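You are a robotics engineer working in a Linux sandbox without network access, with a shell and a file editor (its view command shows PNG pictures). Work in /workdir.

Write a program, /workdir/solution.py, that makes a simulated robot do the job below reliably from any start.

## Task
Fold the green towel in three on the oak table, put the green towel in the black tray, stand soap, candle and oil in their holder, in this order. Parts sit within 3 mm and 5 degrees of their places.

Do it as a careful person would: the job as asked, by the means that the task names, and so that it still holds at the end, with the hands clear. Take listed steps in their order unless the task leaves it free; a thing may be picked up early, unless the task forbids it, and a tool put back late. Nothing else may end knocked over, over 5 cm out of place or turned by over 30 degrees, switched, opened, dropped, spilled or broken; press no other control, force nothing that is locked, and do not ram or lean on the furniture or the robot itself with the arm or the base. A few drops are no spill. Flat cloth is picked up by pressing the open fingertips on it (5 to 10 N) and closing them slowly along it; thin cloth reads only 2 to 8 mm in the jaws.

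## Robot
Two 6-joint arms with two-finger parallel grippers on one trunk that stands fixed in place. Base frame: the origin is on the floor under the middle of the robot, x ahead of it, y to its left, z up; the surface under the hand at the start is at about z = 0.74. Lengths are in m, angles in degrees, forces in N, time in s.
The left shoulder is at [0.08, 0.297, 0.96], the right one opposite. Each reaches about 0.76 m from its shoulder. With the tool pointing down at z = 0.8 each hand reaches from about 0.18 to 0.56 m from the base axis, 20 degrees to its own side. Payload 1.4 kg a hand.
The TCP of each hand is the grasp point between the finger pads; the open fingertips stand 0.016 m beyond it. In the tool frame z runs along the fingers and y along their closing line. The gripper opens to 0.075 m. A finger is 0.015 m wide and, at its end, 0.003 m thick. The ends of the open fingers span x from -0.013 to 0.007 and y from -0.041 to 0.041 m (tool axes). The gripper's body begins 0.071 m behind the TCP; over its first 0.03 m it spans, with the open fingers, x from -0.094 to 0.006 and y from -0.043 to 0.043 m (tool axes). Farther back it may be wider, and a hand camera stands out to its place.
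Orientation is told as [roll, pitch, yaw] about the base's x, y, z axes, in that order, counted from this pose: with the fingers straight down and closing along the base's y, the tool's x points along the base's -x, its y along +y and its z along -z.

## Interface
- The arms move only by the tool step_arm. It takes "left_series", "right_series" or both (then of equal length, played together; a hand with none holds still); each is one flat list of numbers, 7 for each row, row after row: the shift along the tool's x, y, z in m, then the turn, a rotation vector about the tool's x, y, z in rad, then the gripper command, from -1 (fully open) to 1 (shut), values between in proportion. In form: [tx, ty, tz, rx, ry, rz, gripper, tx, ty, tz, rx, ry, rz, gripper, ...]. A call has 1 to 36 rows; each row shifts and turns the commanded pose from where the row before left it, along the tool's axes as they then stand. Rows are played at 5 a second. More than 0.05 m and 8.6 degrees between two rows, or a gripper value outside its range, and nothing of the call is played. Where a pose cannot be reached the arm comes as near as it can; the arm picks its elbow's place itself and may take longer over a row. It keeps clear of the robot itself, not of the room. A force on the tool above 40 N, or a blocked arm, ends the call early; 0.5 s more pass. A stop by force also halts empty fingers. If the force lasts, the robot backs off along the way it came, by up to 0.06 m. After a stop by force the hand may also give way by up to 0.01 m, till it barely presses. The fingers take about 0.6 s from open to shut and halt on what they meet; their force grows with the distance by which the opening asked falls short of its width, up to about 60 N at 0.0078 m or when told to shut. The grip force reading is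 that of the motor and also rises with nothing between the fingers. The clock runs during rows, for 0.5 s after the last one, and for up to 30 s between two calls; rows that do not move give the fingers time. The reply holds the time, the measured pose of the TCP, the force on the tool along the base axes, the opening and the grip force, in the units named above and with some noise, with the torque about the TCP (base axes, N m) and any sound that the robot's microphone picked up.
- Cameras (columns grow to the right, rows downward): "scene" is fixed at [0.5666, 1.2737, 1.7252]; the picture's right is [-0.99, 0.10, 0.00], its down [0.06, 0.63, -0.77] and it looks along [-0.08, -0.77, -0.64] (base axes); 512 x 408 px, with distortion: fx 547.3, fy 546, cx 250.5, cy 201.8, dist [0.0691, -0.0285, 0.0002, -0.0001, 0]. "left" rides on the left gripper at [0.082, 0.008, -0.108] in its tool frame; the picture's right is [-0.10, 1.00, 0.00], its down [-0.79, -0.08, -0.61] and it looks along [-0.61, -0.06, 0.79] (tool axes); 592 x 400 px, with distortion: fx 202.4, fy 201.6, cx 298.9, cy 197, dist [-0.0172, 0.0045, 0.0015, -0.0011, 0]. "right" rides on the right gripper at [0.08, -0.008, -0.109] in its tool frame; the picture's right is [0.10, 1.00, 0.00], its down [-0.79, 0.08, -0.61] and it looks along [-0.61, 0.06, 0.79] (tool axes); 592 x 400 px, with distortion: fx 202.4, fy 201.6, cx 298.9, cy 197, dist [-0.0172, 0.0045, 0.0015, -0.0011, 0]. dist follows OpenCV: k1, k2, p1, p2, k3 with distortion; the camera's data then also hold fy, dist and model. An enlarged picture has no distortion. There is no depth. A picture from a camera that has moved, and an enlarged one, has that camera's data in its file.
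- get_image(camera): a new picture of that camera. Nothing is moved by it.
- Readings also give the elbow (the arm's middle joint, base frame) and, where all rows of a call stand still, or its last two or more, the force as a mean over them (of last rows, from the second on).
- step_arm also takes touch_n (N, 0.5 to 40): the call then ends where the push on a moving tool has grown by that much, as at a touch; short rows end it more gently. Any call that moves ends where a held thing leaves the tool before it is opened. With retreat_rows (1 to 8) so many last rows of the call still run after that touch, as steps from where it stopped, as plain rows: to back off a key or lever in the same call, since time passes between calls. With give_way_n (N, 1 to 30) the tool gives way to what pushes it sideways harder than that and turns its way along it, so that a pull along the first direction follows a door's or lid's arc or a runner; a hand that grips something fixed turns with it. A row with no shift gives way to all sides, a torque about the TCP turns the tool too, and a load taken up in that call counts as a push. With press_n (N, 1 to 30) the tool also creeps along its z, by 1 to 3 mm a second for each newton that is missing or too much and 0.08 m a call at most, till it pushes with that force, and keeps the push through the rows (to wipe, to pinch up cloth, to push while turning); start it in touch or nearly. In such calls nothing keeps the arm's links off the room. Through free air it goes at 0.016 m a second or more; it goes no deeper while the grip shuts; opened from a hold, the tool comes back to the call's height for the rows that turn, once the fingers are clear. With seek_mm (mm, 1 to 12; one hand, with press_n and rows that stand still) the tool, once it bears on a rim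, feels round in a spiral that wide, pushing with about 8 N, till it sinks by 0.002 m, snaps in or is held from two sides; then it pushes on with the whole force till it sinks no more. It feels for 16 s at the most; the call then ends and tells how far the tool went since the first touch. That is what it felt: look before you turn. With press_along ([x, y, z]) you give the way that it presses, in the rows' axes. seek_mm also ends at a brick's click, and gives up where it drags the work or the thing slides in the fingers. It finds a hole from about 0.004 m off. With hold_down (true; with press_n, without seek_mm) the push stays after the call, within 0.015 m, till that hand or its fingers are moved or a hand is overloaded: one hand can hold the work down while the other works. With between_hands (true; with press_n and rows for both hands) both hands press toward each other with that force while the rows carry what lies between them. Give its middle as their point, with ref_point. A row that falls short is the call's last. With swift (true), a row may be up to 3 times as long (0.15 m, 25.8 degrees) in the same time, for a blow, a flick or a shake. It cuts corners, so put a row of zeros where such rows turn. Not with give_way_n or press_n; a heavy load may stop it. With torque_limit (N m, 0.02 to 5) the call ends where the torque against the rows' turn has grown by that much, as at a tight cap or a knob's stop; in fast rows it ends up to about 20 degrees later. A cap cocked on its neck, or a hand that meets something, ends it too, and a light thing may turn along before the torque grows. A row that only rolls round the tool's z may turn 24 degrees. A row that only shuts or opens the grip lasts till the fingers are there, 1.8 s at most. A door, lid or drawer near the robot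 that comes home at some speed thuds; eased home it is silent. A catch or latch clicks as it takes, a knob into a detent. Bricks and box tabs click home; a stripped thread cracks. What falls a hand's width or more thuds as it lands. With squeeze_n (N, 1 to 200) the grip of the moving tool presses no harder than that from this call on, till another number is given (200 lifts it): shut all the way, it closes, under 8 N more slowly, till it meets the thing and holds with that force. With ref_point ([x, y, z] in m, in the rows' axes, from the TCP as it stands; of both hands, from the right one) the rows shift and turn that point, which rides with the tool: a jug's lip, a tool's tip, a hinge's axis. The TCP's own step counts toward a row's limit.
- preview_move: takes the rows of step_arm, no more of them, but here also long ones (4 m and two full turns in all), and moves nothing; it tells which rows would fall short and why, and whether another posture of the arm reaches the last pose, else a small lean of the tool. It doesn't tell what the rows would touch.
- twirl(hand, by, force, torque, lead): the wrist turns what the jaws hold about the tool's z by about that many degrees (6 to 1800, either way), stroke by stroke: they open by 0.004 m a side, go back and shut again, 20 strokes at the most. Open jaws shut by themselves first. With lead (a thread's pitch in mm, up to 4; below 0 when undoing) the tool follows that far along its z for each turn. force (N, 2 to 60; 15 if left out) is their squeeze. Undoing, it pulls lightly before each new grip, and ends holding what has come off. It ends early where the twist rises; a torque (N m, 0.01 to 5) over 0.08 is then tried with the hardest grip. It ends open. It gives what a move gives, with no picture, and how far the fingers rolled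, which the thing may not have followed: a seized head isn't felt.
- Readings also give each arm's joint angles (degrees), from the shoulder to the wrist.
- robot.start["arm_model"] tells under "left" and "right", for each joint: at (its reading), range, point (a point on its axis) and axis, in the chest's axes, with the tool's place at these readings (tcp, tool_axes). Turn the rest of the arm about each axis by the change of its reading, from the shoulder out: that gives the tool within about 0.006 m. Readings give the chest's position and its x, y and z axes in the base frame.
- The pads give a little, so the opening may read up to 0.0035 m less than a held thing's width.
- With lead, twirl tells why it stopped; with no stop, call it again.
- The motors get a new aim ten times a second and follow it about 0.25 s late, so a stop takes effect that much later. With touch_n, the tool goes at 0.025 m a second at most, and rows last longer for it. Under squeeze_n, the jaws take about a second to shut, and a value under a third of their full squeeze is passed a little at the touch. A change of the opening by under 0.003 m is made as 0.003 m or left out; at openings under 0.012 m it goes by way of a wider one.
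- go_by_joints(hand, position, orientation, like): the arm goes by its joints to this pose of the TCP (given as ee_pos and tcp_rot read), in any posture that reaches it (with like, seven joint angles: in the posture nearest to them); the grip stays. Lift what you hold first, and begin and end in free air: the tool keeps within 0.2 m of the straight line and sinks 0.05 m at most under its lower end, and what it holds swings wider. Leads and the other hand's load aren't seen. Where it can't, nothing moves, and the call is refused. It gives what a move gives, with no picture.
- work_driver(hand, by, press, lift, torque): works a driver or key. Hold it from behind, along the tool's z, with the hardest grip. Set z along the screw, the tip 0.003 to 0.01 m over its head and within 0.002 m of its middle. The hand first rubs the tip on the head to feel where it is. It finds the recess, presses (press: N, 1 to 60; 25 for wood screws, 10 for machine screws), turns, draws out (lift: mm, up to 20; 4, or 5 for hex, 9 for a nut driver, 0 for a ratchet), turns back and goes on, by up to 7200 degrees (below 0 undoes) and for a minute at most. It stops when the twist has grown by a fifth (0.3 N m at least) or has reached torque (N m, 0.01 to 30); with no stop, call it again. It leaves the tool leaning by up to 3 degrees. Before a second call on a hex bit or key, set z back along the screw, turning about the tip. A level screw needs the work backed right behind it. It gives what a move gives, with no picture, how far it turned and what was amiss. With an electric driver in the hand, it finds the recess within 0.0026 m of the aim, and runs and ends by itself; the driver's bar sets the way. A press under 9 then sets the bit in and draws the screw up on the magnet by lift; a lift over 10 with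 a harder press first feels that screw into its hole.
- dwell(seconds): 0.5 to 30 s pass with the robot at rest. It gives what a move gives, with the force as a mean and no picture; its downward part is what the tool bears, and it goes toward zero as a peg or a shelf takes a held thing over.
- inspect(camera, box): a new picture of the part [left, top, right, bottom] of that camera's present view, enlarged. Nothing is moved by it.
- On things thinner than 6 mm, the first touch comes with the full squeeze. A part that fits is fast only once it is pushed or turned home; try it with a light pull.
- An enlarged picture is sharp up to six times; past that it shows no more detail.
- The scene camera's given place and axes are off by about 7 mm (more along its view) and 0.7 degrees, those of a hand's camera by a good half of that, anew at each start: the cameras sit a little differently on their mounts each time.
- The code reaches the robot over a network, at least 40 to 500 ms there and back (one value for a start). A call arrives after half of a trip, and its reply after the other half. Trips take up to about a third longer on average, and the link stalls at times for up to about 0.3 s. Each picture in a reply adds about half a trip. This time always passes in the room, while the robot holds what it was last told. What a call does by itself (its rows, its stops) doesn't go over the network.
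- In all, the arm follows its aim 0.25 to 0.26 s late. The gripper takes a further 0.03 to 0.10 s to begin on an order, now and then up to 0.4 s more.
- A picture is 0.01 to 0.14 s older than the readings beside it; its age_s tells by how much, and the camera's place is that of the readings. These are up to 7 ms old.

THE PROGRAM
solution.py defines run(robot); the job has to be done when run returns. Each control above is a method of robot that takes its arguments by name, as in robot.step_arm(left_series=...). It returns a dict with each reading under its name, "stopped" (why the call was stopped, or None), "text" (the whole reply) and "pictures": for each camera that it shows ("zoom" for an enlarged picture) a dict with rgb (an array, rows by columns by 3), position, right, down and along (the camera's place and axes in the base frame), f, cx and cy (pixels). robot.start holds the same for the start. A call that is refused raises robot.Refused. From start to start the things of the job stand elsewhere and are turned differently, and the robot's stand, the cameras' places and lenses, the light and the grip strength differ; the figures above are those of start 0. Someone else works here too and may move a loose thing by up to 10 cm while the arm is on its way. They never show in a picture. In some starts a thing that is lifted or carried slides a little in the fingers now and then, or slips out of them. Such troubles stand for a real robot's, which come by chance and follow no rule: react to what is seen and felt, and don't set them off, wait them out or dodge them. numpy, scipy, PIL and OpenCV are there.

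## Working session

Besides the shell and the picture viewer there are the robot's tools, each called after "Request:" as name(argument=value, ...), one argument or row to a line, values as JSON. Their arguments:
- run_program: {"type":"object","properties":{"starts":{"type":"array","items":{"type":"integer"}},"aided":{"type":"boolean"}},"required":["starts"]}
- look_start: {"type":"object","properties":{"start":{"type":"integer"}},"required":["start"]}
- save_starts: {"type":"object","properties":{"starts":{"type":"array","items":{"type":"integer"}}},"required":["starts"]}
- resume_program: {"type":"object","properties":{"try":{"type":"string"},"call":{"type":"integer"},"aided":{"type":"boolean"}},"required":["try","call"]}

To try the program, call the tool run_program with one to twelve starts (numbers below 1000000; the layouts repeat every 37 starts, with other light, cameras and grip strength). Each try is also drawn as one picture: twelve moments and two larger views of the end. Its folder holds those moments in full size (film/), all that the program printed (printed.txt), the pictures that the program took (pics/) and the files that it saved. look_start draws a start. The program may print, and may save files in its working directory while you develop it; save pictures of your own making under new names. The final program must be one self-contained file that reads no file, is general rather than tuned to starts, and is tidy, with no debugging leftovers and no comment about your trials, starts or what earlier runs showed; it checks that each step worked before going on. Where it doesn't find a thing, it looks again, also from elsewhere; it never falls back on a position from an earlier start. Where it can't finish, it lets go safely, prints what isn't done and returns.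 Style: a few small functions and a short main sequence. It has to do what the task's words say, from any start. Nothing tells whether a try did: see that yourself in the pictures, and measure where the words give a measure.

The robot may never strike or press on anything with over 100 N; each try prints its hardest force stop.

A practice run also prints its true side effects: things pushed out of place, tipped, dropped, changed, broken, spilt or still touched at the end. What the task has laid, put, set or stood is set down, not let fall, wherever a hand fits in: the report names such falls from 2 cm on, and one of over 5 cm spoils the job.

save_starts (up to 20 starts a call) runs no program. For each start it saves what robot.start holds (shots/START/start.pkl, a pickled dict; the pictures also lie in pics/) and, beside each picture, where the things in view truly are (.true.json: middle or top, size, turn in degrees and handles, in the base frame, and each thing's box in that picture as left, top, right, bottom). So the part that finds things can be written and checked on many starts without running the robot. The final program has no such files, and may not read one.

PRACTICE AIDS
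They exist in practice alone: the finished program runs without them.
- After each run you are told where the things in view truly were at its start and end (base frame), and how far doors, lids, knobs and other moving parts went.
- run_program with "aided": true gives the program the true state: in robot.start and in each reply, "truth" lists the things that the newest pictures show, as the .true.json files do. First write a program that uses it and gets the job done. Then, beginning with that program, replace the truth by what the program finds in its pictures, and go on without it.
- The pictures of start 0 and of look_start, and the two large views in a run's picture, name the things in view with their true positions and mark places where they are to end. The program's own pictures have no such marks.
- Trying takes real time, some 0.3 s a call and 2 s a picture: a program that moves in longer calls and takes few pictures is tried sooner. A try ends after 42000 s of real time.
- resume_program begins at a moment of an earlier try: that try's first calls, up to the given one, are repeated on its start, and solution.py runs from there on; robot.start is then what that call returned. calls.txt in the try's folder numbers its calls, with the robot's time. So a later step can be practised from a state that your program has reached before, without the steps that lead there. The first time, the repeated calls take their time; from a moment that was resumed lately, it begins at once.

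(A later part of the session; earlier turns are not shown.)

```bash
cd /workdir; grep -hE '^find holder' runs/04[5-9]*/log.txt | awk '$4>0.55 && $4<0.8' | sort | uniq -c; cat dev/p6_lane.py dev/p7_fold.py
```

```text
      1 find holder left 0.59 1.0
      1 find holder left 0.65 1.0


# ---------------------------------------------------------------- where to fold

def patch(lane, near, far, right=-WIDTH / 2, left=WIDTH / 2):
    """Pose and size of a rectangle in a lane."""
    return lane @ pose([(near + far) / 2, (left + right) / 2, 0]), (far - near, left - right)


def side_lean(arm, frame):
    """How far a hand leans to its own side when both hold an edge: the more, the farther it has to reach across."""
    return rad(np.interp(arm.side * apply(inverse(frame), arm.shoulder)[1], (0.34, 0.54), (8, 32)))


def intrusion(cell, lane, points):
    """How far points lie within the room that the towel and the hands need; below zero outside of it."""
    return -outside(*patch(lane, -0.15, 0.34, -0.5, WIDTH / 2 + 0.09 + 0.15 * side_lean(cell.left, lane)), points)


def lane_cost(cell, lane):
    """How poorly a lane suits: for want of room or reach, or for the items that stand in it."""
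    place, size = patch(lane, -0.04, 0.28)
    corners = apply(place, rectangle(size))
    rim = -outside(cell.table.T, TABLE_SIZE, corners).max()
    if rim < 0.02 or corners[:, 0].min() < 0.255:
        return np.inf
    room = [outside(place, size, thing.skin).min() for thing in (cell.tray, cell.holder)]
    reach = max(norm((apply(lane, [0.15, arm.side * 0.125, 0]) - arm.shoulder)[:2]) for arm in cell.arms)
    items, yaw = sum(intrusion(cell, lane, item.middle) > 0 for item in cell.items), azimuth(lane[:3, 0])
    wants = [0.06 - rim, 0.29 - corners[:, 0].min(), 0.04 - room[0], 0.06 - room[1], reach - 0.48, reach - 0.57]
    return (np.maximum(wants, 0) / 0.02) ** 2 @ [1.5, 0.7, 2, 1.5, 0.2, 3] + 0.5 * items + 4 * abs(yaw) + 12 * yaw ** 2


def choose_lane(cell):
    """Where to fold: the middle of the near side of the folded towel, with x pointing away from the robot."""
    lanes = [upright([x, y, TABLE], rad(yaw)) for x, y, yaw in product(
        np.arange(0.28, 0.46, 0.01), np.arange(-0.33, 0.25, 0.01), range(-25, 26, 5))]
    return min(lanes, key=lambda lane: lane_cost(cell, lane))


# ---------------------------------------------------------------- folding

PEG_OPENING, PEG_INSET, TRAY_LEAN = 0.046, 0.025, 52

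# Ways of the fingertips, as pairs of distance along the lane or the tray, and height.
UP_OPEN = [(0.1, 0.32), (0.16, 0.5)]
HELD_END_OPEN = [(0.21, 0.465), (0.25, 0.41), (0.32, 0.33), (0.24, 0.22), (0.07, 0.06), (0.025, 0.03), (0.005, 0.018)]
UP_DOUBLED = [(0.11, 0.12), (0.05, 0.25), (0.01, 0.36)]
FIRST_LAYER = [(0.01, 0.335), (0.09, 0.297), (0.14, 0.26), (0.23, 0.19)]
UPPER_LAYERS = [(0.2, 0.155), (0.15, 0.145), (0.095, 0.125), (0.05, 0.083), (0.027, 0.045), (0.022, 0.024)]
UP_FOLDED = [(0.03, 0.12), (0.1, 0.23), (0.13, 0.31)]
INTO_TRAY = [(0.18, 0.3), (0.18, 0.255), (0.11, 0.225), (0.02, 0.155), (-0.072, 0.075), (-0.107, 0.03)]


def lead(holds, base, way, step=0.025, rest=0, lean=0):
    """Carry what the hands hold along the x axis of a pose; they pitch about the held edge, to lean or as the reach asks."""
    def pitched(frame, pitch):
        return {arm: frame @ pose(0, turn([0, -rad(pitch), 0])) @ hold for arm, hold in holds.items()}

    def station(frame, wanted):
        choices = (pitched(frame, pitch) for pitch in sorted(range(0, 100, 3), key=lambda pitch: abs(pitch - wanted)))
        return max(choices, key=lambda poses: min(8 if arm.reaches(T) else min(arm.slack(T), 7) for arm, T in poses.items()))

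    now = np.mean([arm.T @ inverse(hold) for arm, hold in holds.items()], axis=0)
    frames = [upright(now[:3, 3], azimuth(now[:3, 1]) - np.pi / 2)] + [base @ pose([u, 0, h]) for u, h in way]
    frames = [blend(a, b, share) for a, b in zip(frames, frames[1:])
              for share in np.linspace(0, 1, 2 + int(norm((a - b)[:3, 3]) / 0.02))[1:]]
    stations = [station(frame, wanted) for frame, wanted in zip(frames, np.linspace(0, lean, len(frames)))]
    move({arm: [poses[arm] for poses in stations] for arm in holds}, step=step, rest=rest)
    if not all(holds_cloth(arm) for arm in holds):
        raise Failed("the towel slipped out of the fingers")


def peg_poses(cell, points, turned=()):
    """Poses that close both hands across the line between two points, leaning apart till the arms are clear."""
    frame, obstacles = edge_frame(*points), cell.obstacles()
    for more in rad(range(0, 33, 4)):
        poses = {}
        for twist, (arm, point) in product((0, 10, -10, 20, -20, 30, -30, -40), zip(cell.arms, points)):
            inward = azimuth(frame[:3, 0]) - arm.side * rad(90 - twist)
            axes = tool(inward + np.pi * (arm in turned), min(side_lean(arm, frame) + more, rad(36)), inward)
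            T = pose(point, axes) @ pose([-0.004, 0, -TIP])
            if arm not in poses and arm.reaches(T, 4 + 4 * (arm in turned)) and clearance(T, 0.056, obstacles) > 0.005:
                poses[arm] = T
        if len(poses) == 2 and gap_between(poses) > ELBOW_ROOM + 0.005:
            return poses
    raise Failed("the towel's edge is out of reach")


def holds_of(poses):
    """The poses of both hands in the frame of the line between their fingertips."""
    bar = edge_frame(*(apply(poses[arm], TIP * UP) for arm in sorted(poses, key=lambda arm: -arm.side)))
    return {arm: inverse(bar) @ T for arm, T in poses.items()}


def widened(holds, by):
    return {arm: shifted(hold, [0, arm.side * by / 2, 0]) for arm, hold in holds.items()}


def peg(cell, points):
    """Pinch up a ridge between two points with both hands; returns their holds, or None if one comes up empty."""
    poses = peg_poses(cell, points)
    for arm in cell.arms:
        arm.opening = PEG_OPENING
    move({arm: [arm.raised(poses[arm], CLEAR), shifted(poses[arm], 0.04 * UP)] for arm in cell.arms})
    caught = pinch(poses, PEG_OPENING)
    log('PEG', [round(1000 * a.width, 1) for a in cell.arms], round(norm(points[0] - points[1]), 3), 'tilt', [round(np.degrees(np.arccos(-T[2, 2]))) for T in poses.values()], grips(cell)) #D
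    if caught:
        return widened(holds_of(poses), 0.006)
    let_go(*cell.arms)
    return None


def line_up(cell):
    """Bring two held corners side by side over the lane, drawn apart; returns the hands' holds."""
    def ends(distance, height):
        return apply(cell.lane, [[distance, span / 2, height], [distance, -span / 2, height]])

    turned = [arm for arm in cell.arms if heading(yaw_of(arm.T)) @ (arm.other.tip - arm.tip) < 0]
    span = max(stretch(cell, 0.2), 0.16)
    carry({arm: [arm.tip + 0.07 * UP, end] for arm, end in zip(cell.arms, ends(0.1, 0.16))},
          {arm: azimuth(cell.lane[:3, 0]) + arm.side * rad(90 if arm in turned else -90) for arm in cell.arms}, step=0.03)
    span = stretch(cell, WIDTH - 0.03) - 0.008
    return holds_of(peg_poses(cell, ends(*HELD_END_OPEN[-1]), turned))


def spread_out(cell):
    """Hang the towel from a short edge, and lay it along the lane so that its near half lies flat."""
    take_short_edge(cell)
    holds = line_up(cell)
    lead(holds, cell.lane, UP_OPEN, 0.035, rest=4)
    corners(cell, 'hang', apply(cell.lane, [0.16, 0, 0.24]), 0.4); log('HANG', in_lane(cell)) #D
    lead(holds, cell.lane, HELD_END_OPEN)
    let_go(*cell.arms)


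def peg_third(cell):
    """Pinch the towel at both sides, a third of its length from the near end; returns the hands' holds."""
    for _ in range(3):
        plan = look_over(cell, 0.12)
        stripe = plan.stripe_near(cell.lane @ pose([0.22, 0, 0]))
        show_plan(cell, plan, 'open') #D
        if stripe is None:
            raise Failed("the towel does not lie open")
        outer, inner = (plan.chord(apply(stripe, [-back, 0, 0]), stripe[:3, 1]) for back in (0.17, 0.099))
        log('STRIPE', (inverse(cell.lane) @ stripe)[:2, 3], round(np.degrees(azimuth(stripe[:3, 0]))), apply(inverse(stripe), np.r_[outer, inner])[:, 1], in_lane(cell)) #D
        if abs(norm(inner[0] - inner[1]) - WIDTH) > 0.02 or np.abs((outer - inner) @ stripe[:3, 1]).max() > 0.025:
            raise Failed("the towel does not lie flat")
        holds = peg(cell, inner - np.outer([1, -1], stripe[:3, 1]) * PEG_INSET)
        if holds:
            return holds
    raise Failed("the towel cannot be pinched")


def lay_first_layer(cell, holds):
    """Hang the towel up doubled, and lay the lower half of its long part down; returns the pose of its end."""
    place = cell.lane @ pose([0.045, 0, 0])
    for skew in (0.1, 0.15, 0.2):
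        lead(holds, cell.lane, UP_DOUBLED, 0.035, rest=5)
        corners(cell, 'hang2', apply(cell.lane, [0.05, 0, 0.2]), 0.3); log('HANG', in_lane(cell)) #D
        lead(holds, cell.lane, FIRST_LAYER, rest=1)
        plan = plan_round(cell, place[:3, 3], [arm.look() for arm in cell.arms])
        edge, length = plan.edge_near(place)
        show_plan(cell, plan, 'first', [edge[:3, 3]]); log('FIRST', round(length, 3), (inverse(cell.lane) @ edge)[:2, 3], in_lane(cell)) #D
        if abs(length - WIDTH) < 0.03 and norm(turn_between(edge, place)) < skew and norm((edge - place)[:3, 3]) < 0.06:
            return upright(at(edge[:3, 3], TABLE), azimuth(edge[:3, 0]))
    raise Failed("the towel's end does not lie down flat")


def is_folded(plan, leeway=0.03):
    size = plan.box[1]
    return np.abs(size - [WIDTH + 0.005, PANEL + 0.003]).max() < leeway and plan.area > (1 - 5 * leeway) * size.prod()


def fold_towel(cell):
    """Fold the towel in three, with one end inside and the other below; returns its pose."""
    spread_out(cell)
    save_state(cell, 'open') #D
    holds = peg_third(cell)
    lead(holds, lay_first_layer(cell, holds), UPPER_LAYERS, 0.02, lean=30)
    let_go(*cell.arms, opening=0.04)
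    plan = look_over(cell, 0.11)
    show_plan(cell, plan, 'pack'); corners(cell, 'packside', plan.box[0][:3, 3], 0.25); log('PACK', plan.box[1], round(plan.area / plan.box[1].prod(), 2), pack_truth(cell)) #D
    if not is_folded(plan):
        raise Failed("the towel does not lie folded in three")
    return plan.box[0]


def tray_frame(cell):
    """The tray's pose with x along it, away from the robot."""
    return cell.tray.T @ upright(0, np.pi * (cell.tray.T[0, 0] < 0))


def scoop_pose(cell, end):
    """The pose that gathers all layers at an end of the folded towel, with one finger on the table beside it."""
    spot = end @ pose([0.022, 0, 0.01])
    T = pinch_pose(cell, cell.right, spot[:3, 3], azimuth(spot[:3, 1]), 0)
    return None if T is None else spot @ pose(0, turn([0, -rad(7), 0])) @ inverse(spot) @ T


def lift_folded(cell, T):
    """Lift the folded towel by the end that suits the wrist; returns the hand's axes, seen from that end."""
    def effort(end):
        grip = scoop_pose(cell, end)
        return np.inf if grip is None else abs(wrap(yaw_of(grip) - azimuth(-end[:3, 0])) + ahead) + np.arccos(-grip[2, 2])

    arm = cell.right
    survey(cell, [cell.tray])
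    ahead = azimuth(tray_frame(cell)[:3, 0]) - arm.bearing(cell.tray.middle)
    end = min((T @ upright(0, half) @ pose([-WIDTH / 2, 0, 0]) for half in (0, np.pi)), key=effort)
    grip = scoop_pose(cell, end)
    if grip is None:
        raise Failed("the folded towel is out of reach")
    arm.opening = 0.07
    travel({arm: arm.raised(grip, TABLE + 0.095)}, rest=1)
    plan = Plan(cell, [arm.look()], end[:3, 3], 0.15)
    gap = (plan.chord(apply(end, [0.04, 0, 0]), end[:3, 0])[1] - end[:3, 3]) @ end[:3, 0]
    show_plan(cell, plan, 'scoop', [end[:3, 3]]); log('GAP', round(gap, 3)) #D
    if abs(gap) > 0.02 or outside(T, (WIDTH, PANEL), plan.outline).max() > 0.045:
        raise Failed("the folded towel is not where it was")
    if not pinch({arm: shifted(grip, gap * end[:3, 0])}, 0.07, 9):
        raise Failed("the folded towel cannot be pinched")
    log('END', round(1000 * arm.width, 1), 'left' if end[1, 0] < 0 else 'right'); handshot(arm, 'end') #D
    carry({arm: [apply(end, [u, 0, h]) for u, h in UP_FOLDED]}, {arm: yaw_of(grip)}, step=0.02)
    return inverse(end @ upright(0, np.pi))[:3, :3] @ grip[:3, :3]


def over_tray(cell, u, h, axes):
    """A pose over the tray's middle line that leans along it with the held edge level, or the most like that within reach."""
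    arm, tray = cell.right, tray_frame(cell)
    changes = sorted(product(range(-50, 51, 5), range(-50, 51, 5), range(0, 11)), key=lambda change: norm(np.multiply(change, [1, 2.5, 15])))
    for tilt, swing, short in changes:
        T = tray @ upright([u - short / 100, 0, h], rad(swing)) @ pose(0, turn([0, -rad(TRAY_LEAN + tilt), 0]) @ axes) @ pose(-TIP * UP)
        if arm.reaches(T, 5) and clearance(T, 0.04, cell.tray.skin) > 0.008 and lowest_point(T) > TABLE - 0.005:
            log('OVER', u, h, TRAY_LEAN + tilt, swing, short) #D
            return T
    raise Failed("the tray is out of reach")


def tray_has_moved(cell):
    """Look whether the tray still stands where it stood; if not, find it anew."""
    before, view = cell.tray.T, cell.scene.look()
    close = cell.scene.zoom(view, surroundings(cell.tray, 0.12))
    close.hidden = hidden_by_robot(cell, close) | close.mask("towel")
    share = sharpen(cell.tray, close)
    log('TRAYFIT', round(share, 2), (cell.tray.T - before)[:2, 3]) #D
    if share < 0.5 and spot(cell, cell.tray, close):
        share = sharpen(cell.tray, close)
    if share < 0.5 or norm((cell.tray.T - before)[:3, 3]) < 0.012:
        cell.tray.T = before
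    return cell.tray.T is not before


def lay_in_tray(cell, axes):
    """Let the hanging towel trail in over the tray's far rim, and set it down along the tray with its open side up."""
    arm = cell.right
    for _ in range(3):
        path = [over_tray(cell, u, h, axes) for u, h in INTO_TRAY]
        move({arm: [arm.raised(T, TABLE + 0.27) for T in arm.arc(path[0])[:-1]] + path[:1]}, step=0.025, rest=2)
        if not tray_has_moved(cell):
            break
    corners(cell, 'over', arm.tip - 0.13 * UP, 0.3) #D
    move({arm: path[1:]}, step=0.02)
    let_go(arm, opening=0.045)


def lies_in_tray(cell):
    """Whether the towel is seen folded, with the tray all round it."""
    middle = cell.tray.middle
    plan = plan_round(cell, middle, [look_down(cell.right, middle - 0.06 * heading(cell.right.bearing(middle)))], 0.02)
    overhang = np.mean(outside(cell.tray.T, TRAY_SIZE, plan.grid[plan.mask]) > 0.005)
    show_plan(cell, plan, 'tray'); corners(cell, 'side', cell.tray.middle, 0.25); log('TRAY', plan.box[1], round(plan.area / plan.box[1].prod(), 2), round(overhang, 3), pack_truth(cell), in_tray(cell)) #D
    return is_folded(plan, 0.055) and overhang < 0.04
```

View /workdir/runs/050_start304/film.png

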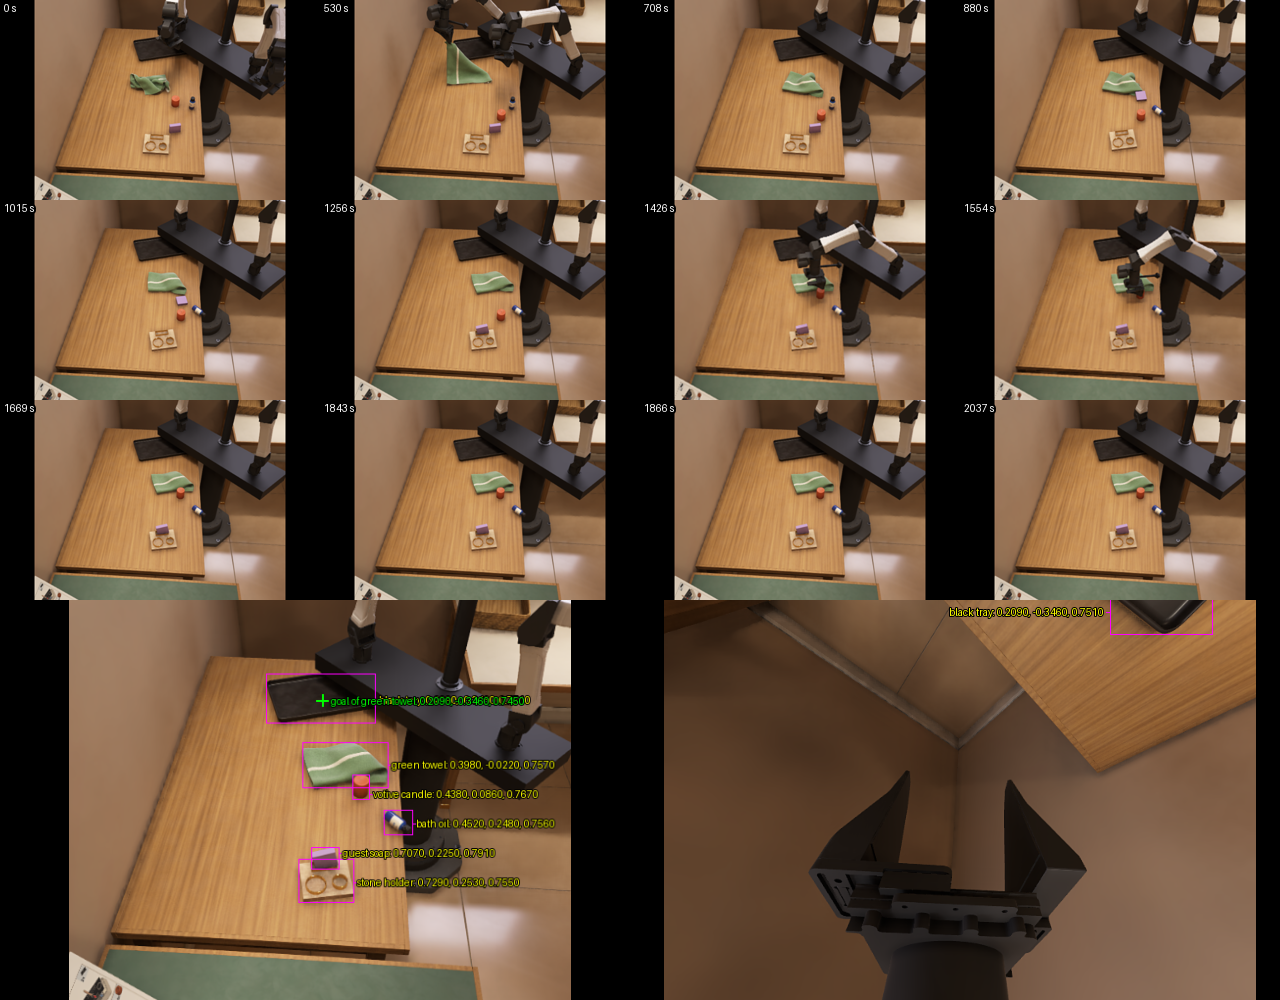

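```bash
cd /workdir; grep -hE '^find holder' runs/04[5-9]*/log.txt runs/05*/log.txt | awk '{printf "%s %.1f\n",$3,$4}' | sort | uniq -c; grep -hE '^holder' runs/04[0-9]*/log.txt runs/05*/log.txt | awk '{printf "%.1f\n",$2}' | sort | uniq -c; cat dev/p1_arm.py
```

```text
      5 left 0.2
      3 left 0.3
      3 left 0.4
      1 left 0.5
      3 left 0.6
      1 left 0.7
      7 left 0.8
      5 left 0.9
      4 right 0.3
      3 right 0.4
      1 right 0.8
      1 right 0.9
      4 scene 0.3
      7 scene 0.4
     17 scene 0.5
      2 scene 0.6
     30 scene 0.8
     43 scene 0.9
     21 0.0
      4 0.3
      4 0.4
      1 0.5
      9 0.6
     26 0.7
     71 0.8
     90 0.9
     22 1.0


# ---------------------------------------------------------------- cameras and arms

TIP, WIDEST = 0.016, 0.075
CAMERA_PLACE = np.array([0.081, 0.0, -0.109])
DECK, POSTS = np.array([0.17, 0.44, 0.872]), np.array([[0.06, 0.3], [0.0, 0.0], [0.06, -0.3]])
ELBOW_ROOM = 0.012
USUAL_SAG = rad([0.3, 0.25, 0.6, 0.3])


class Camera:
    """Takes pictures and gives them their calibrated pose."""

    def __init__(self, robot, name, leeway):
        self.robot, self.name = robot, name
        self.leeway, self.errors = leeway, np.zeros(len(leeway))
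        self.first = pose_of_picture(robot.start["pictures"][name])
        self.gains = white_balance(robot.start["pictures"][name])

    def look(self):
        return self.view_of(self.robot.get_image(camera=self.name)["pictures"][self.name])

    def zoom(self, view, points):
        """An enlarged picture of the part of the present view that holds some points."""
        pixels = np.clip(view.pixels(points), 0, view.size - 1)
        half = (view.size - 1) / 2 * np.clip((np.ptp(pixels, axis=0) / view.size).max(), 1 / 6, 1)
        middle = np.clip((pixels.min(0) + pixels.max(0)) / 2, half, view.size - 1 - half)
        reply = self.robot.inspect(camera=self.name, box=[int(v) for v in np.r_[middle - half, middle + half]])
        return self.view_of(reply["pictures"]["zoom"], view)

    def view_of(self, picture, whole=None):
        view = View(picture, self.gains)
        view.source, view.lens = self, (whole or view).stated
        view.T = self.camera_pose(view)
        return view


class SceneCamera(Camera):
    def __init__(self, robot):
        super().__init__(robot, "scene", np.r_[0.007, 0.007, 0.012, rad([0.7, 0.7, 0.7, 1.5])])

    def camera_pose(self, view):
        return upright(0, self.errors[6]) @ self.first @ motion(self.errors) @ inverse(self.first) @ view.stated


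def gravity_loads(q):
    """How hard gravity turns the four joints that carry the hand, each on a scale of about one."""
    pitch = q[1] + q[2] + q[3] + FOREARM_KINK - np.pi
    hand = -0.8 * np.sin(pitch) - 0.1 * np.cos(pitch)
    fore = np.sin(q[1] + q[2]) + 0.35 * hand
    return np.array([np.sin(q[1]) + 0.6 * fore, fore, hand, -np.sin(q[4]) * np.cos(pitch)])


def hand_parts(width):
    """The two fingers and the body of the gripper, as corners of convex shapes in the tool frame."""
    finger = np.array([[x, width / 2 + y, z] for z, xs, thick in (
        (TIP, (-0.011, 0.005), 0.003), (-0.04, (-0.025, 0.011), 0.017), (-0.064, (-0.03, 0.011), 0.021))
        for x in xs for y in (0, thick)])
    return finger, finger * [1, -1, 1], np.array(list(product((-0.094, 0.01), (-0.043, 0.043), (-0.067, -0.1))))


CAMERA_BODY = np.array(list(product((0.064, 0.1), (-0.024, 0.024), (-0.095, -0.13))))
ENVELOPE = np.vstack([list(product(np.linspace(*xs, 4), np.linspace(-half, half, 5), zs)) for xs, half, zs in (
    ((-0.011, 0.005), 0.039, [TIP]), ((-0.018, 0.008), 0.046, [-0.012]), ((-0.088, 0.01), 0.062, [-0.047, -0.079]),
    ((0.065, 0.096), 0.008, [-0.112, -0.135]), ((-0.061, -0.027), 0.017, [-0.13, -0.16, -0.19]))])


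@lru_cache(None)
def hand_faces(width):
    return [ConvexHull(part).equations for part in hand_parts(width) + (CAMERA_BODY,)]


def clearance(T, width, points):
    """How far a hand with this opening keeps from some points."""
    local = apply(inverse(T), points)
    return min((local @ faces[:, :3].T + faces[:, 3]).max(1).min(initial=1.0) for faces in hand_faces(round(width, 3)))


def lowest_point(T):
    return apply(T, np.vstack(hand_parts(WIDEST) + (CAMERA_BODY,)))[:, 2].min()


class Arm(Camera):
    """An arm with its hand camera. Its errors are those of the joints, their sag, the camera and the shoulder."""

    def __init__(self, robot, name):
        super().__init__(robot, name, np.r_[rad([1.0] * 3 + [2.0] * 3), rad([0.3] * 4), [0.005] * 3, rad([0.4] * 3),
                                            [0.002] * 3, rad([0.4, 0.9, 0.3])])
        self.side = 1 if name == "left" else -1
        self.shoulder = np.array([0.06, 0.3 * self.side, 0.96])
        self.opening, self.other = WIDEST, None
        self.take(robot.start)
        self.mount = inverse(self.read) @ self.first

    def take(self, reply):
        axes = Rotation.from_euler("xyz", reply[self.name + "_tcp_rot"], degrees=True).as_matrix() @ DOWN
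        self.read = pose(reply[self.name + "_ee_pos"], axes)
        self.width = reply[self.name + "_grip_width"]

    def slip(self, q):
        return self.errors[:6] + np.r_[0, (USUAL_SAG + self.errors[6:10]) * gravity_loads(q), 0]

    def stand(self):
        return pose(self.shoulder) @ motion(self.errors[16:]) @ pose(-self.shoulder)

    def to_true(self, read):
        q = joints_for(self.shoulder, read)[0]
        return self.stand() @ pose_for(self.shoulder, q + self.slip(q))

    def to_read(self, T):
        q = joints_for(self.shoulder, inverse(self.stand()) @ T)[0]
        return pose_for(self.shoulder, q - self.slip(q))

    @property
    def T(self):
        return self.to_true(self.read)

    @property
    def tip(self):
        return apply(self.T, TIP * UP)

    def hand_pose(self, view):
        return self.to_true(view.lens @ inverse(self.mount))

    def camera_pose(self, view):
        on_mount = pose(CAMERA_PLACE) @ motion(self.errors[10:16]) @ pose(-CAMERA_PLACE) @ self.mount
        return self.hand_pose(view) @ on_mount @ inverse(view.lens) @ view.stated

    def view_of(self, picture, whole=None):
        view = super().view_of(picture, whole)
        view.hand = self.hand_pose(view)
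        view.hidden = np.any([view.cover(apply(view.hand, part), view.f[0] / 60) for part in hand_parts(self.width)], 0)
        return view

    def slack(self, T):
        return joints_for(self.shoulder, T, self.errors[:6])[1]

    def within_range(self, read):
        """A pose as read, leant outward about the fingertips or else bent, as far as the joints' ranges ask."""
        tip, axis = pose(apply(read, TIP * UP)), heading(self.bearing(read[:3, 3]) - np.pi / 2)
        leant = (tip @ pose(0, turn(lean * axis)) @ inverse(tip) @ read for lean in rad(np.arange(0, 15, 0.5)))
        bent = pose_for(self.shoulder, np.clip(joints_for(self.shoulder, read)[0], *JOINT_RANGE))
        return next((T for T in leant if joints_for(self.shoulder, T)[1] >= 0), bent)

    def bearing(self, point):
        return azimuth(point - self.shoulder)

    def balls(self, T):
        """Balls (x, y, z, radius) that enclose the arm in a pose."""
        q = joints_for(self.shoulder, T)[0]
        out = heading(q[0])
        elbow = self.shoulder + (0.02 + UPPER_ARM * np.sin(q[1])) * out + UPPER_ARM * np.cos(q[1]) * UP
        wrist = elbow + FOREARM * (np.sin(q[1] + q[2]) * out + np.cos(q[1] + q[2]) * UP)
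        links = np.vstack([np.linspace(self.shoulder, elbow, 5), np.linspace(elbow, wrist, 6)[1:]])
        hand = apply(T, [WRIST, [-0.044, 0, -0.1], [-0.005, 0, -0.045], [0, 0, 0], [0.03, 0, -0.12], CAMERA_PLACE])
        motor = hand[0] + 0.06 * np.cross(unit(hand[0] - wrist), heading(q[0] + np.pi / 2))
        return np.column_stack([np.vstack([links, motor, hand]), [0.045] * 8 + [0.052, 0.055, 0.045, 0.045, 0.062, 0.042, 0.025, 0.025, 0.034]])

    def reaches(self, T, slack=8):
        """Whether a pose lies well within the joints' ranges and keeps the hand off the robot's body."""
        if self.slack(T) < slack:
            return False
        hand = apply(self.to_read(T), ENVELOPE)
        return (np.abs(hand) > DECK).any(1).all() and distance.cdist(hand[:, :2], POSTS).min() > 0.07

    def allows(self, T, slack=8, room=ELBOW_ROOM):
        """Whether it reaches a pose clear of the other arm, as that stands now."""
        return self.reaches(T, slack) and gap_between({self: T, self.other: self.other.T}) > room

    def eased(self, T):
        """A pose, or else the nearest one farther out or farther to the arm's own side that it allows."""
        out, aside = heading(self.bearing(T[:3, 3])), np.array([0.0, self.side, 0.0])
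        steps = sorted(product(np.arange(0, 0.11, 0.02), repeat=2), key=sum)
        return next((U for U in (shifted(T, a * out + b * aside) for a, b in steps) if self.allows(U, 2)), T)

    def leaning(self, point, yaw=None, least=0, slack=8):
        """The pose with the fingertips at a point, leaning out or in no more than it must; None out of reach."""
        toward = self.bearing(point)
        for tilt in rad(np.r_[least:125:2, -2:-40:-2]):
            T = pose(point, tool(toward if yaw is None else yaw, tilt, toward)) @ pose(-TIP * UP)
            if self.slack(T) >= slack:
                return T
        return None

    def raised(self, T, height):
        """A pose lifted till the whole hand is above a height, leaning outward where the reach asks for it."""
        axis, least = heading(self.bearing(T[:3, 3]) - np.pi / 2), min(self.slack(T), 6)
        leant = [pose(T[:3, 3], turn(lean * axis) @ T[:3, :3]) for lean in rad(range(0, 60, 3))]
        lifted = (shifted(U, max(height - lowest_point(U), 0) * UP) for U in leant)
        return next((U for U in lifted if self.slack(U) >= least - 0.01), shifted(T, max(height - lowest_point(T), 0) * UP))

    def parked(self):
        return self.leaning(self.shoulder + 0.25 * heading(self.side * rad(100)) + 0.05 * UP, least=16)

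    def arc(self, T, start=None, count=12):
        """Poses on the way to a pose on which all joints turn evenly."""
        a, b = (joints_for(self.shoulder, end)[0] for end in (self.T if start is None else start, T))
        return [pose_for(self.shoulder, q) for q in np.linspace(a, b, count + 1)[1:]]


def gap_between(poses):
    """How far the two arms keep from each other in the given poses."""
    a, b = (arm.balls(arm.to_read(T)) for arm, T in poses.items())
    return float((np.linalg.norm(a[:, None, :3] - b[:, :3], axis=-1) - a[:, None, 3] - b[:, 3]).min())


# ---------------------------------------------------------------- motion

def play(rows, **options):
    """Play rows of (pose as read, opening) for one arm or both; returns why it stopped early, or None."""
    last = {arm: arm.read for arm in rows}
    for first in range(0, len(next(iter(rows.values()))), 36):
        series = {arm: [] for arm in rows}
        for arm in rows:
            for T, arm.opening in rows[arm][first:first + 36]:
                series[arm] += [*apply(inverse(last[arm]), T[:3, 3]), *turn_between(last[arm], T),
                                np.clip(1 - 2 * arm.opening / WIDEST, -1, 1)]
                last[arm] = T
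        try:
            reply = arm.robot.step_arm(**{a.name + "_series": [float(v) for v in series[a]] for a in rows}, **options)
        except arm.robot.Refused as refusal:
            raise Failed(f"a move was refused: {refusal}")
        for arm in rows:
            arm.take(reply)
        if reply["stopped"]:
            return reply["stopped"]
    return None


def rows_along(paths, step, rest):
    """Rows that take arms in step through lists of true poses, and then let them rest."""
    stations = {arm: [arm.read] + [arm.to_read(T) for T in path] for arm, path in paths.items()}
    lengths = np.max([[max(norm(b[:3, 3] - a[:3, 3]) / step, norm(turn_between(a, b)) / min(0.13, 5 * step), 1e-6)
                       for a, b in zip(poses, poses[1:])] for poses in stations.values()], axis=0)
    marks = np.r_[0, np.cumsum(lengths)]
    places = np.interp(np.linspace(0, marks[-1], int(marks[-1]) + 2)[1:], marks, np.arange(len(marks)))
    rows, last = {arm: [] for arm in paths}, {arm: arm.read for arm in paths}
    for place in np.r_[places, [places[-1]] * rest]:
        i = min(int(place), len(lengths) - 1)
        now = {arm: arm.within_range(blend(poses[i], poses[i + 1], place - i)) for arm, poses in stations.items()}
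        parts = 1 + int(max(max(norm((T - last[arm])[:3, 3]) / 0.049, norm(turn_between(T, last[arm])) / 0.148) for arm, T in now.items()))
        for arm, T in now.items():
            rows[arm] += [(blend(last[arm], T, (part + 1) / parts), arm.opening) for part in range(parts)]
        last = now
    return rows


def move(paths, step=0.04, rest=0):
    """Take one arm, or both in step, through lists of true poses, by rows no longer than step."""
    for _ in range(2):
        stopped = play(rows_along(paths, step, rest))
        if stopped:
            raise Failed("a move was stopped: " + stopped)
        paths = {arm: path[-1:] for arm, path in paths.items()}
        short = max(norm((arm.T - path[0])[:3, 3]) for arm, path in paths.items())
        if not 0.03 < short < 0.09:
            break
        log('OFF', round(short, 3)) #D
    if short > 0.03:
        raise Failed("a hand did not get where it was sent")


def settle(arm, T, within=0.001):
    """Go straight to a nearby pose, and make up for what the soft joints fall short by."""
    for _ in range(4):
        move({arm: [T]}, step=0.02, rest=1)
        if norm(arm.T[:3, 3] - T[:3, 3]) < within:
            return


def set_jaws(arms, opening, rows=4, **options):
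    return play({arm: [(arm.read, value) for value in np.linspace(min(arm.width, WIDEST), opening, rows + 1)[1:]]
                 for arm in arms}, **options)


def press(arms, force, openings, wiggle=0.0):
    """Let hands sink straight down till they bear on something with a force, while the jaws take some openings."""
    rows = {arm: [(shifted(arm.read, wiggle * (i < 9) * heading(1.4 * i)) @ pose([0.0006 * (i % 2 == 0), 0, 0]), value)
                  for i, value in enumerate(openings)] for arm in arms}
    return play(rows, press_n=force, press_along=[float(v) for v in -unit(sum(arm.T[2, :3] for arm in arms))])
```

```bash
cd /workdir; grep -E '^(DRAWN|STRAIN)' runs/04*/log.txt runs/05*/log.txt | awk '!/STRAIN/ || $2>2.5' | cut -c1-120; cat dev/t46.py; grep -n "def pinch_pose" -B2 -A75 dev/p5_towel.py
```

```text
runs/040_start25/log.txt:STRAIN 2.85
runs/040_start25/log.txt:DRAWN [0.002 0.003] 7.430814278111889 2.13
runs/040_start32/log.txt:STRAIN 10.7
runs/040_start32/log.txt:DRAWN [0.008 0.003] 3.4249974594330896 3.13
runs/040_start32/log.txt:STRAIN 3.13
runs/040_start32/log.txt:STRAIN 3.14
runs/040_start32/log.txt:STRAIN 3.14
runs/040_start32/log.txt:STRAIN 3.14
runs/040_start33/log.txt:STRAIN 2.88
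runs/040_start33/log.txt:DRAWN [ 0.008 -0.002] -5.364539637228423 1.52
runs/043_start46/log.txt:STRAIN 9.02
runs/043_start46/log.txt:DRAWN [ 0.008 -0.005] -8.315621328185312 2.7
runs/043_start62/log.txt:STRAIN 2.9
runs/043_start62/log.txt:DRAWN [0.005 0.005] 7.067180601163091 2.25
runs/043_start69/log.txt:STRAIN 10.7
runs/043_start69/log.txt:DRAWN [0.004 0.004] 3.787495872011781 3.02
runs/050_start304/log.txt:STRAIN 10.72
runs/050_start304/log.txt:STRAIN 10.72
runs/050_start304/log.txt:DRAWN [-0.001 -0.001] -7.071483418378368 9.01
runs/050_start304/log.txt:STRAIN 9.01
runs/050_start304/log.txt:STRAIN 9.01
runs/050_start305/log.txt:STRAIN 9.01
runs/050_start305/log.txt:DRAWN [ 0.006 -0.004] -7.276312686418559 2.62
__name__='x'
exec(open('/workdir/dev/t40.py').read())
from multiprocessing import Pool
def layout(n):
    c,tr=still(740000+n); raw=[]
    for st in STARTS:
        if st%37==n:
            for f in glob.glob(f'/workdir/shots/{st}/pics/*.true.json'):
                j=json.load(open(f)); raw+=j if isinstance(j,list) else j['things']
    tr=true_things(raw)
    for k,t in c.things.items(): t.T=tr[k].T
    if c.table.T is None:
        v=c.scene.look(); c.table.T=best_rectangle(v,c.table,v.mask("wood")*0.5,rad(np.arange(-60,61,2)),0.012)[1]
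    k=np.array([t for t in raw if t['name']=='green towel'][0]['own_corners'])
    c.heap=np.vstack([p+ring(0.05,0.03,count=8) for p in np.linspace(k[0],k[2],10)[1:-1]])
    for a in c.arms: a.read=a.to_read(a.parked())
    return c
def one(n):
    c=layout(n); c.lane=choose_lane(c); out=[n,c.lane[:2,3]]
    for item in sorted(c.items,key=lambda item:-item.middle[1]):
        if intrusion(c,c.lane,item.middle)>0:
            try:
                t=way_aside(c,item,True); item.T=t.place.T@inverse(t.pick.T)@item.T
                out.append('%s d%d r%d'%(item.name,1000*intrusion(c,c.lane,item.middle),1000*(distance.cdist([item.middle[:2]],c.obstacles(item)[:,:2]).min()-item.size[0]/2)))
            except Failed as e: out.append('FAIL '+item.name)
    return out
if sys.argv[0].endswith('t46.py'):
    for n in range(37):
        o=one(n)
        if len(o)>2: print(*o,flush=True)
185-
186-
187:def pinch_pose(cell, arm, point, yaw, leeway, like=None):
188-    """A pose with both fingertips level on a point, turned about as asked or like another pose; None if there is none."""
189-    obstacles, choices = cell.obstacles(), []
190-    for twist, flip, tilt in product(range(-leeway, leeway + 1, 15), (0, np.pi), range(-32, 41, 4)):
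191-        T = pose(point, tool(yaw + flip + rad(twist), rad(tilt))) @ pose([0.003 - np.clip(tilt, -8, 8) / 1200, 0, -TIP])
192-        effort = 2 * abs(joints_for(arm.shoulder, T)[0][5]) if like is None else 40 * norm(turn_between(T, like))
193-        choices.append((abs(tilt) + abs(twist) / 2 + effort, T))
194-    return next((T for _, T in sorted(choices, key=lambda entry: entry[0]) if arm.allows(T, 6)
195-                 and arm.allows(shifted(T, 0.04 * UP), 3) and clearance(T, 0.056, obstacles) > 0.008), None)
196-
197-
198-def holds_cloth(arm):
199-    return arm.opening == 0 and arm.width > 0.0006
200-
201-
202-def pinch(poses, opening, force=7):
203-    """Press the open fingertips on the cloth and close them slowly along it; returns whether cloth comes up."""
204-    for arm in poses:
205-        arm.opening = opening
206-    move({arm: [shifted(T, 0.025 * UP), shifted(T, 0.007 * UP)] for arm, T in poses.items()}, step=0.015, rest=1)
207-    if press(poses, force, [opening] * 5 + list(np.linspace(opening, 0, 10)[1:]) + [0, 0]):
208-        press(poses, force, [*np.arange(min(arm.width for arm in poses), 0, -0.005), 0, 0])
209-    play({arm: [(shifted(arm.read, rise * UP), 0) for rise in (0, 0.008, 0.016, 0.02, 0.02)] for arm in poses})
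210-    return all(arm.width > 0.0017 for arm in poses)
211-
212-
213-def let_go(*arms, opening=0.055):
214-    set_jaws(arms, opening, 7)
215-    move({arm: [T, arm.eased(arm.raised(T, CLEAR))] for arm in arms for T in [shifted(arm.T, 0.02 * UP)]})
216-
217-
218-def tip_pose(cell, arm, tip, twist, leeway, inset=0.036, like=None):
219-    point = tip.point + inset * (1 + 0.27 * abs(twist)) * heading(azimuth(tip.inward) - twist / 5)
220-    return pinch_pose(cell, arm, point, azimuth(tip.inward) + twist, leeway, like)
221-
222-
223-def pinch_tip(cell, arm, tip, twist, leeway):
224-    """Look closely at a tip of the towel, and pinch up a ridge turned by about twist from its middle line; returns by how much."""
225-    def aim(inset, like):
226-        for more in (0, 15, 30, 45):
227-            T = tip_pose(cell, arm, tip, twist, leeway + more, inset, like)
228-            if T is not None:
229-                return T
230-        raise Failed("a corner of the towel is out of reach")
231-
232-    T = aim(0.036, None)
233-    for attempt, (inset, opening) in enumerate(((0.034, 0.046), (0.039, 0.051), (0.045, 0.056))):
234-        arm.opening, above = opening, arm.raised(T, TABLE + 0.095)
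235-        move({arm: [above] if attempt else way_to(arm, above)}, rest=1)
236-        plan = Plan(cell, [arm.look()], tip.point, 0.1)
237-        show_plan(cell, plan, 'close', [tip.point]) #D
238-        tip = plan.corner_near(tip.point, tip.inward, 0.04) or tip
239-        T = aim(inset, T)
240-        caught = pinch({arm: T}, opening)
241-        log('P', arm.name[0], attempt, round(1000 * arm.width, 1), 't', round(np.degrees(np.arccos(-T[2, 2]))), 'w', round(np.degrees(wrap(yaw_of(T) - azimuth(tip.inward), np.pi))), grips(cell)) #D
242-        if caught:
243-            return yaw_of(T) - azimuth(tip.inward)
244-        set_jaws([arm], opening)
245-    raise Failed("the towel cannot be pinched")
246-
247-
248-def stretch(cell, most):
249-    """Draw the hands apart till the cloth holds them back, then ease the pull; returns the span between them."""
250-    def part(by):
251-        move({arm: [shifted(arm.T, arm.side * by / 2 * way)] for arm in cell.arms}, rest=1)
252-        return norm(cell.left.tip - cell.right.tip)
253-
254-    way, span, lag = unit(cell.left.tip - cell.right.tip), norm(cell.left.tip - cell.right.tip), 0
255-    while lag < 0.028 and span < most:
256-        before, span = span, part(0.02)
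257-        lag += before + 0.02 - span
258-    part(-max(lag, 0.001))
259-    log('S', round(1000 * span), grips(cell)) #D
260-    if not all(holds_cloth(arm) for arm in cell.arms):
261-        raise Failed("the towel slipped out of the fingers")
262-    return span
```

```bash
cd /workdir; cat dev/ed.py; grep -n "holder_home" dev/*.py | grep -v '^dev/[tx]'; grep -n "def edge_frame" -A6 dev/p*.py; grep -n "def wrap" -A4 dev/p0_core.py; grep -n "def tool" -A8 dev/p0_core.py; grep -n "def outside" -A8 dev/p0_core.py; grep -n "def put_down" -A14 dev/p5_towel.py
```

```text
import re
def sub(path, old, new, count=1):
    path='/workdir/dev/'+path+'.py'
    s=open(path).read(); assert old in s, (path, old[:60]); open(path,'w').write(s.replace(old,new,count))
def redef(path, name, new):
    path='/workdir/dev/'+path+'.py'
    s=open(path).read(); m=re.search(r'^def %s\(.*?\n(?=\n\n|\Z)'%name, s, re.S|re.M); assert m,name
    open(path,'w').write(s[:m.start()]+new.strip('\n')+'\n'+s[m.end():] if new else s[:m.start()]+s[m.end()+2:])
dev/dbg.py:26:             opening=[a.opening for a in cell.arms], start=cell.robot.start, extra=getattr(cell, 'extra', {}), lane=cell.lane, home=cell.holder_home, seated={i.name: T for i, T in cell.seated.items()})
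dev/dbg.py:39:        cell.holder_home = d.get('home', cell.holder.T)
dev/dbg.py:149:    cell.holder_home = cell.holder.T
dev/p4_cell.py:18:        self.folded, self.holder_home = False, None
dev/p4_cell.py:164:    cell.holder_home = cell.holder.T
dev/p8_items.py:291:    if seating_strain(cell, holder.T) < 2.8 or norm((holder.T - cell.holder_home)[:3, 3]) > 0.02:
dev/p8_items.py:293:    nearer = shifted(cell.holder_home, -0.041 * heading(arm.bearing(holder.middle)))
dev/p5_towel.py:15:def edge_frame(left, right):
dev/p5_towel.py-16-    """The upright pose midway between two points whose y points to the left one."""
dev/p5_towel.py-17-    return upright((left + right) / 2, azimuth(left - right) - np.pi / 2)
dev/p5_towel.py-18-
dev/p5_towel.py-19-
dev/p5_towel.py-20-class Plan:
dev/p5_towel.py-21-    """The towel seen from above: the part of the table that some view shows covered by it, and none shows bare."""
43:def wrap(angle, period=2 * np.pi):
44-    return (angle + period / 2) % period - period / 2
45-
46-
47-def at(point, z):
90:def tool(yaw, tilt=0.0, toward=None):
91-    """Tool axes: fingers down, turned by yaw, then leaning by tilt so that they point toward an azimuth."""
92-    toward = yaw if toward is None else toward
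93-    return turn(tilt * heading(toward - np.pi / 2)) @ turn(yaw * UP) @ DOWN
94-
95-
96-def outside(T, size, points):
97-    """Signed distance in the plane from a rectangle to points; below zero inside it."""
98-    d = np.abs(apply(inverse(T), points)[..., :2]) - np.array(size[:2]) / 2
96:def outside(T, size, points):
97-    """Signed distance in the plane from a rectangle to points; below zero inside it."""
98-    d = np.abs(apply(inverse(T), points)[..., :2]) - np.array(size[:2]) / 2
99-    return np.linalg.norm(np.maximum(d, 0), axis=-1) + np.minimum(d.max(-1), 0)
100-
101-
102-def ring(radius, z, centre=(0, 0), count=32):
103-    a = np.linspace(0, 2 * np.pi, count, endpoint=False)
104-    return np.column_stack([centre[0] + radius * np.cos(a), centre[1] + radius * np.sin(a), np.full(count, z)])
301:def put_down(cell):
302-    """Lay what still hangs from the hands down in the lane, and open both."""
303-    holders = [arm for arm in cell.arms if holds_cloth(arm)]
304-    try:
305-        if len(holders) == 2:
306-            let_go(cell.left)
307-        if holders and holders[-1].tip[2] > TABLE + 0.07:
308-            arm, place = holders[-1], heap_place(cell)
309-            set_jaws([arm.other], WIDEST)
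310-            park(arm.other)
311-            carry({arm: [at(arm.tip, TABLE + 0.35), *(place + [[0, 0, 0.45], [0, 0, 0.2], [0.05, 0.12 * arm.side, 0.04]])]})
312-    finally:
313-        set_jaws(cell.arms, WIDEST)
314-
315-
```

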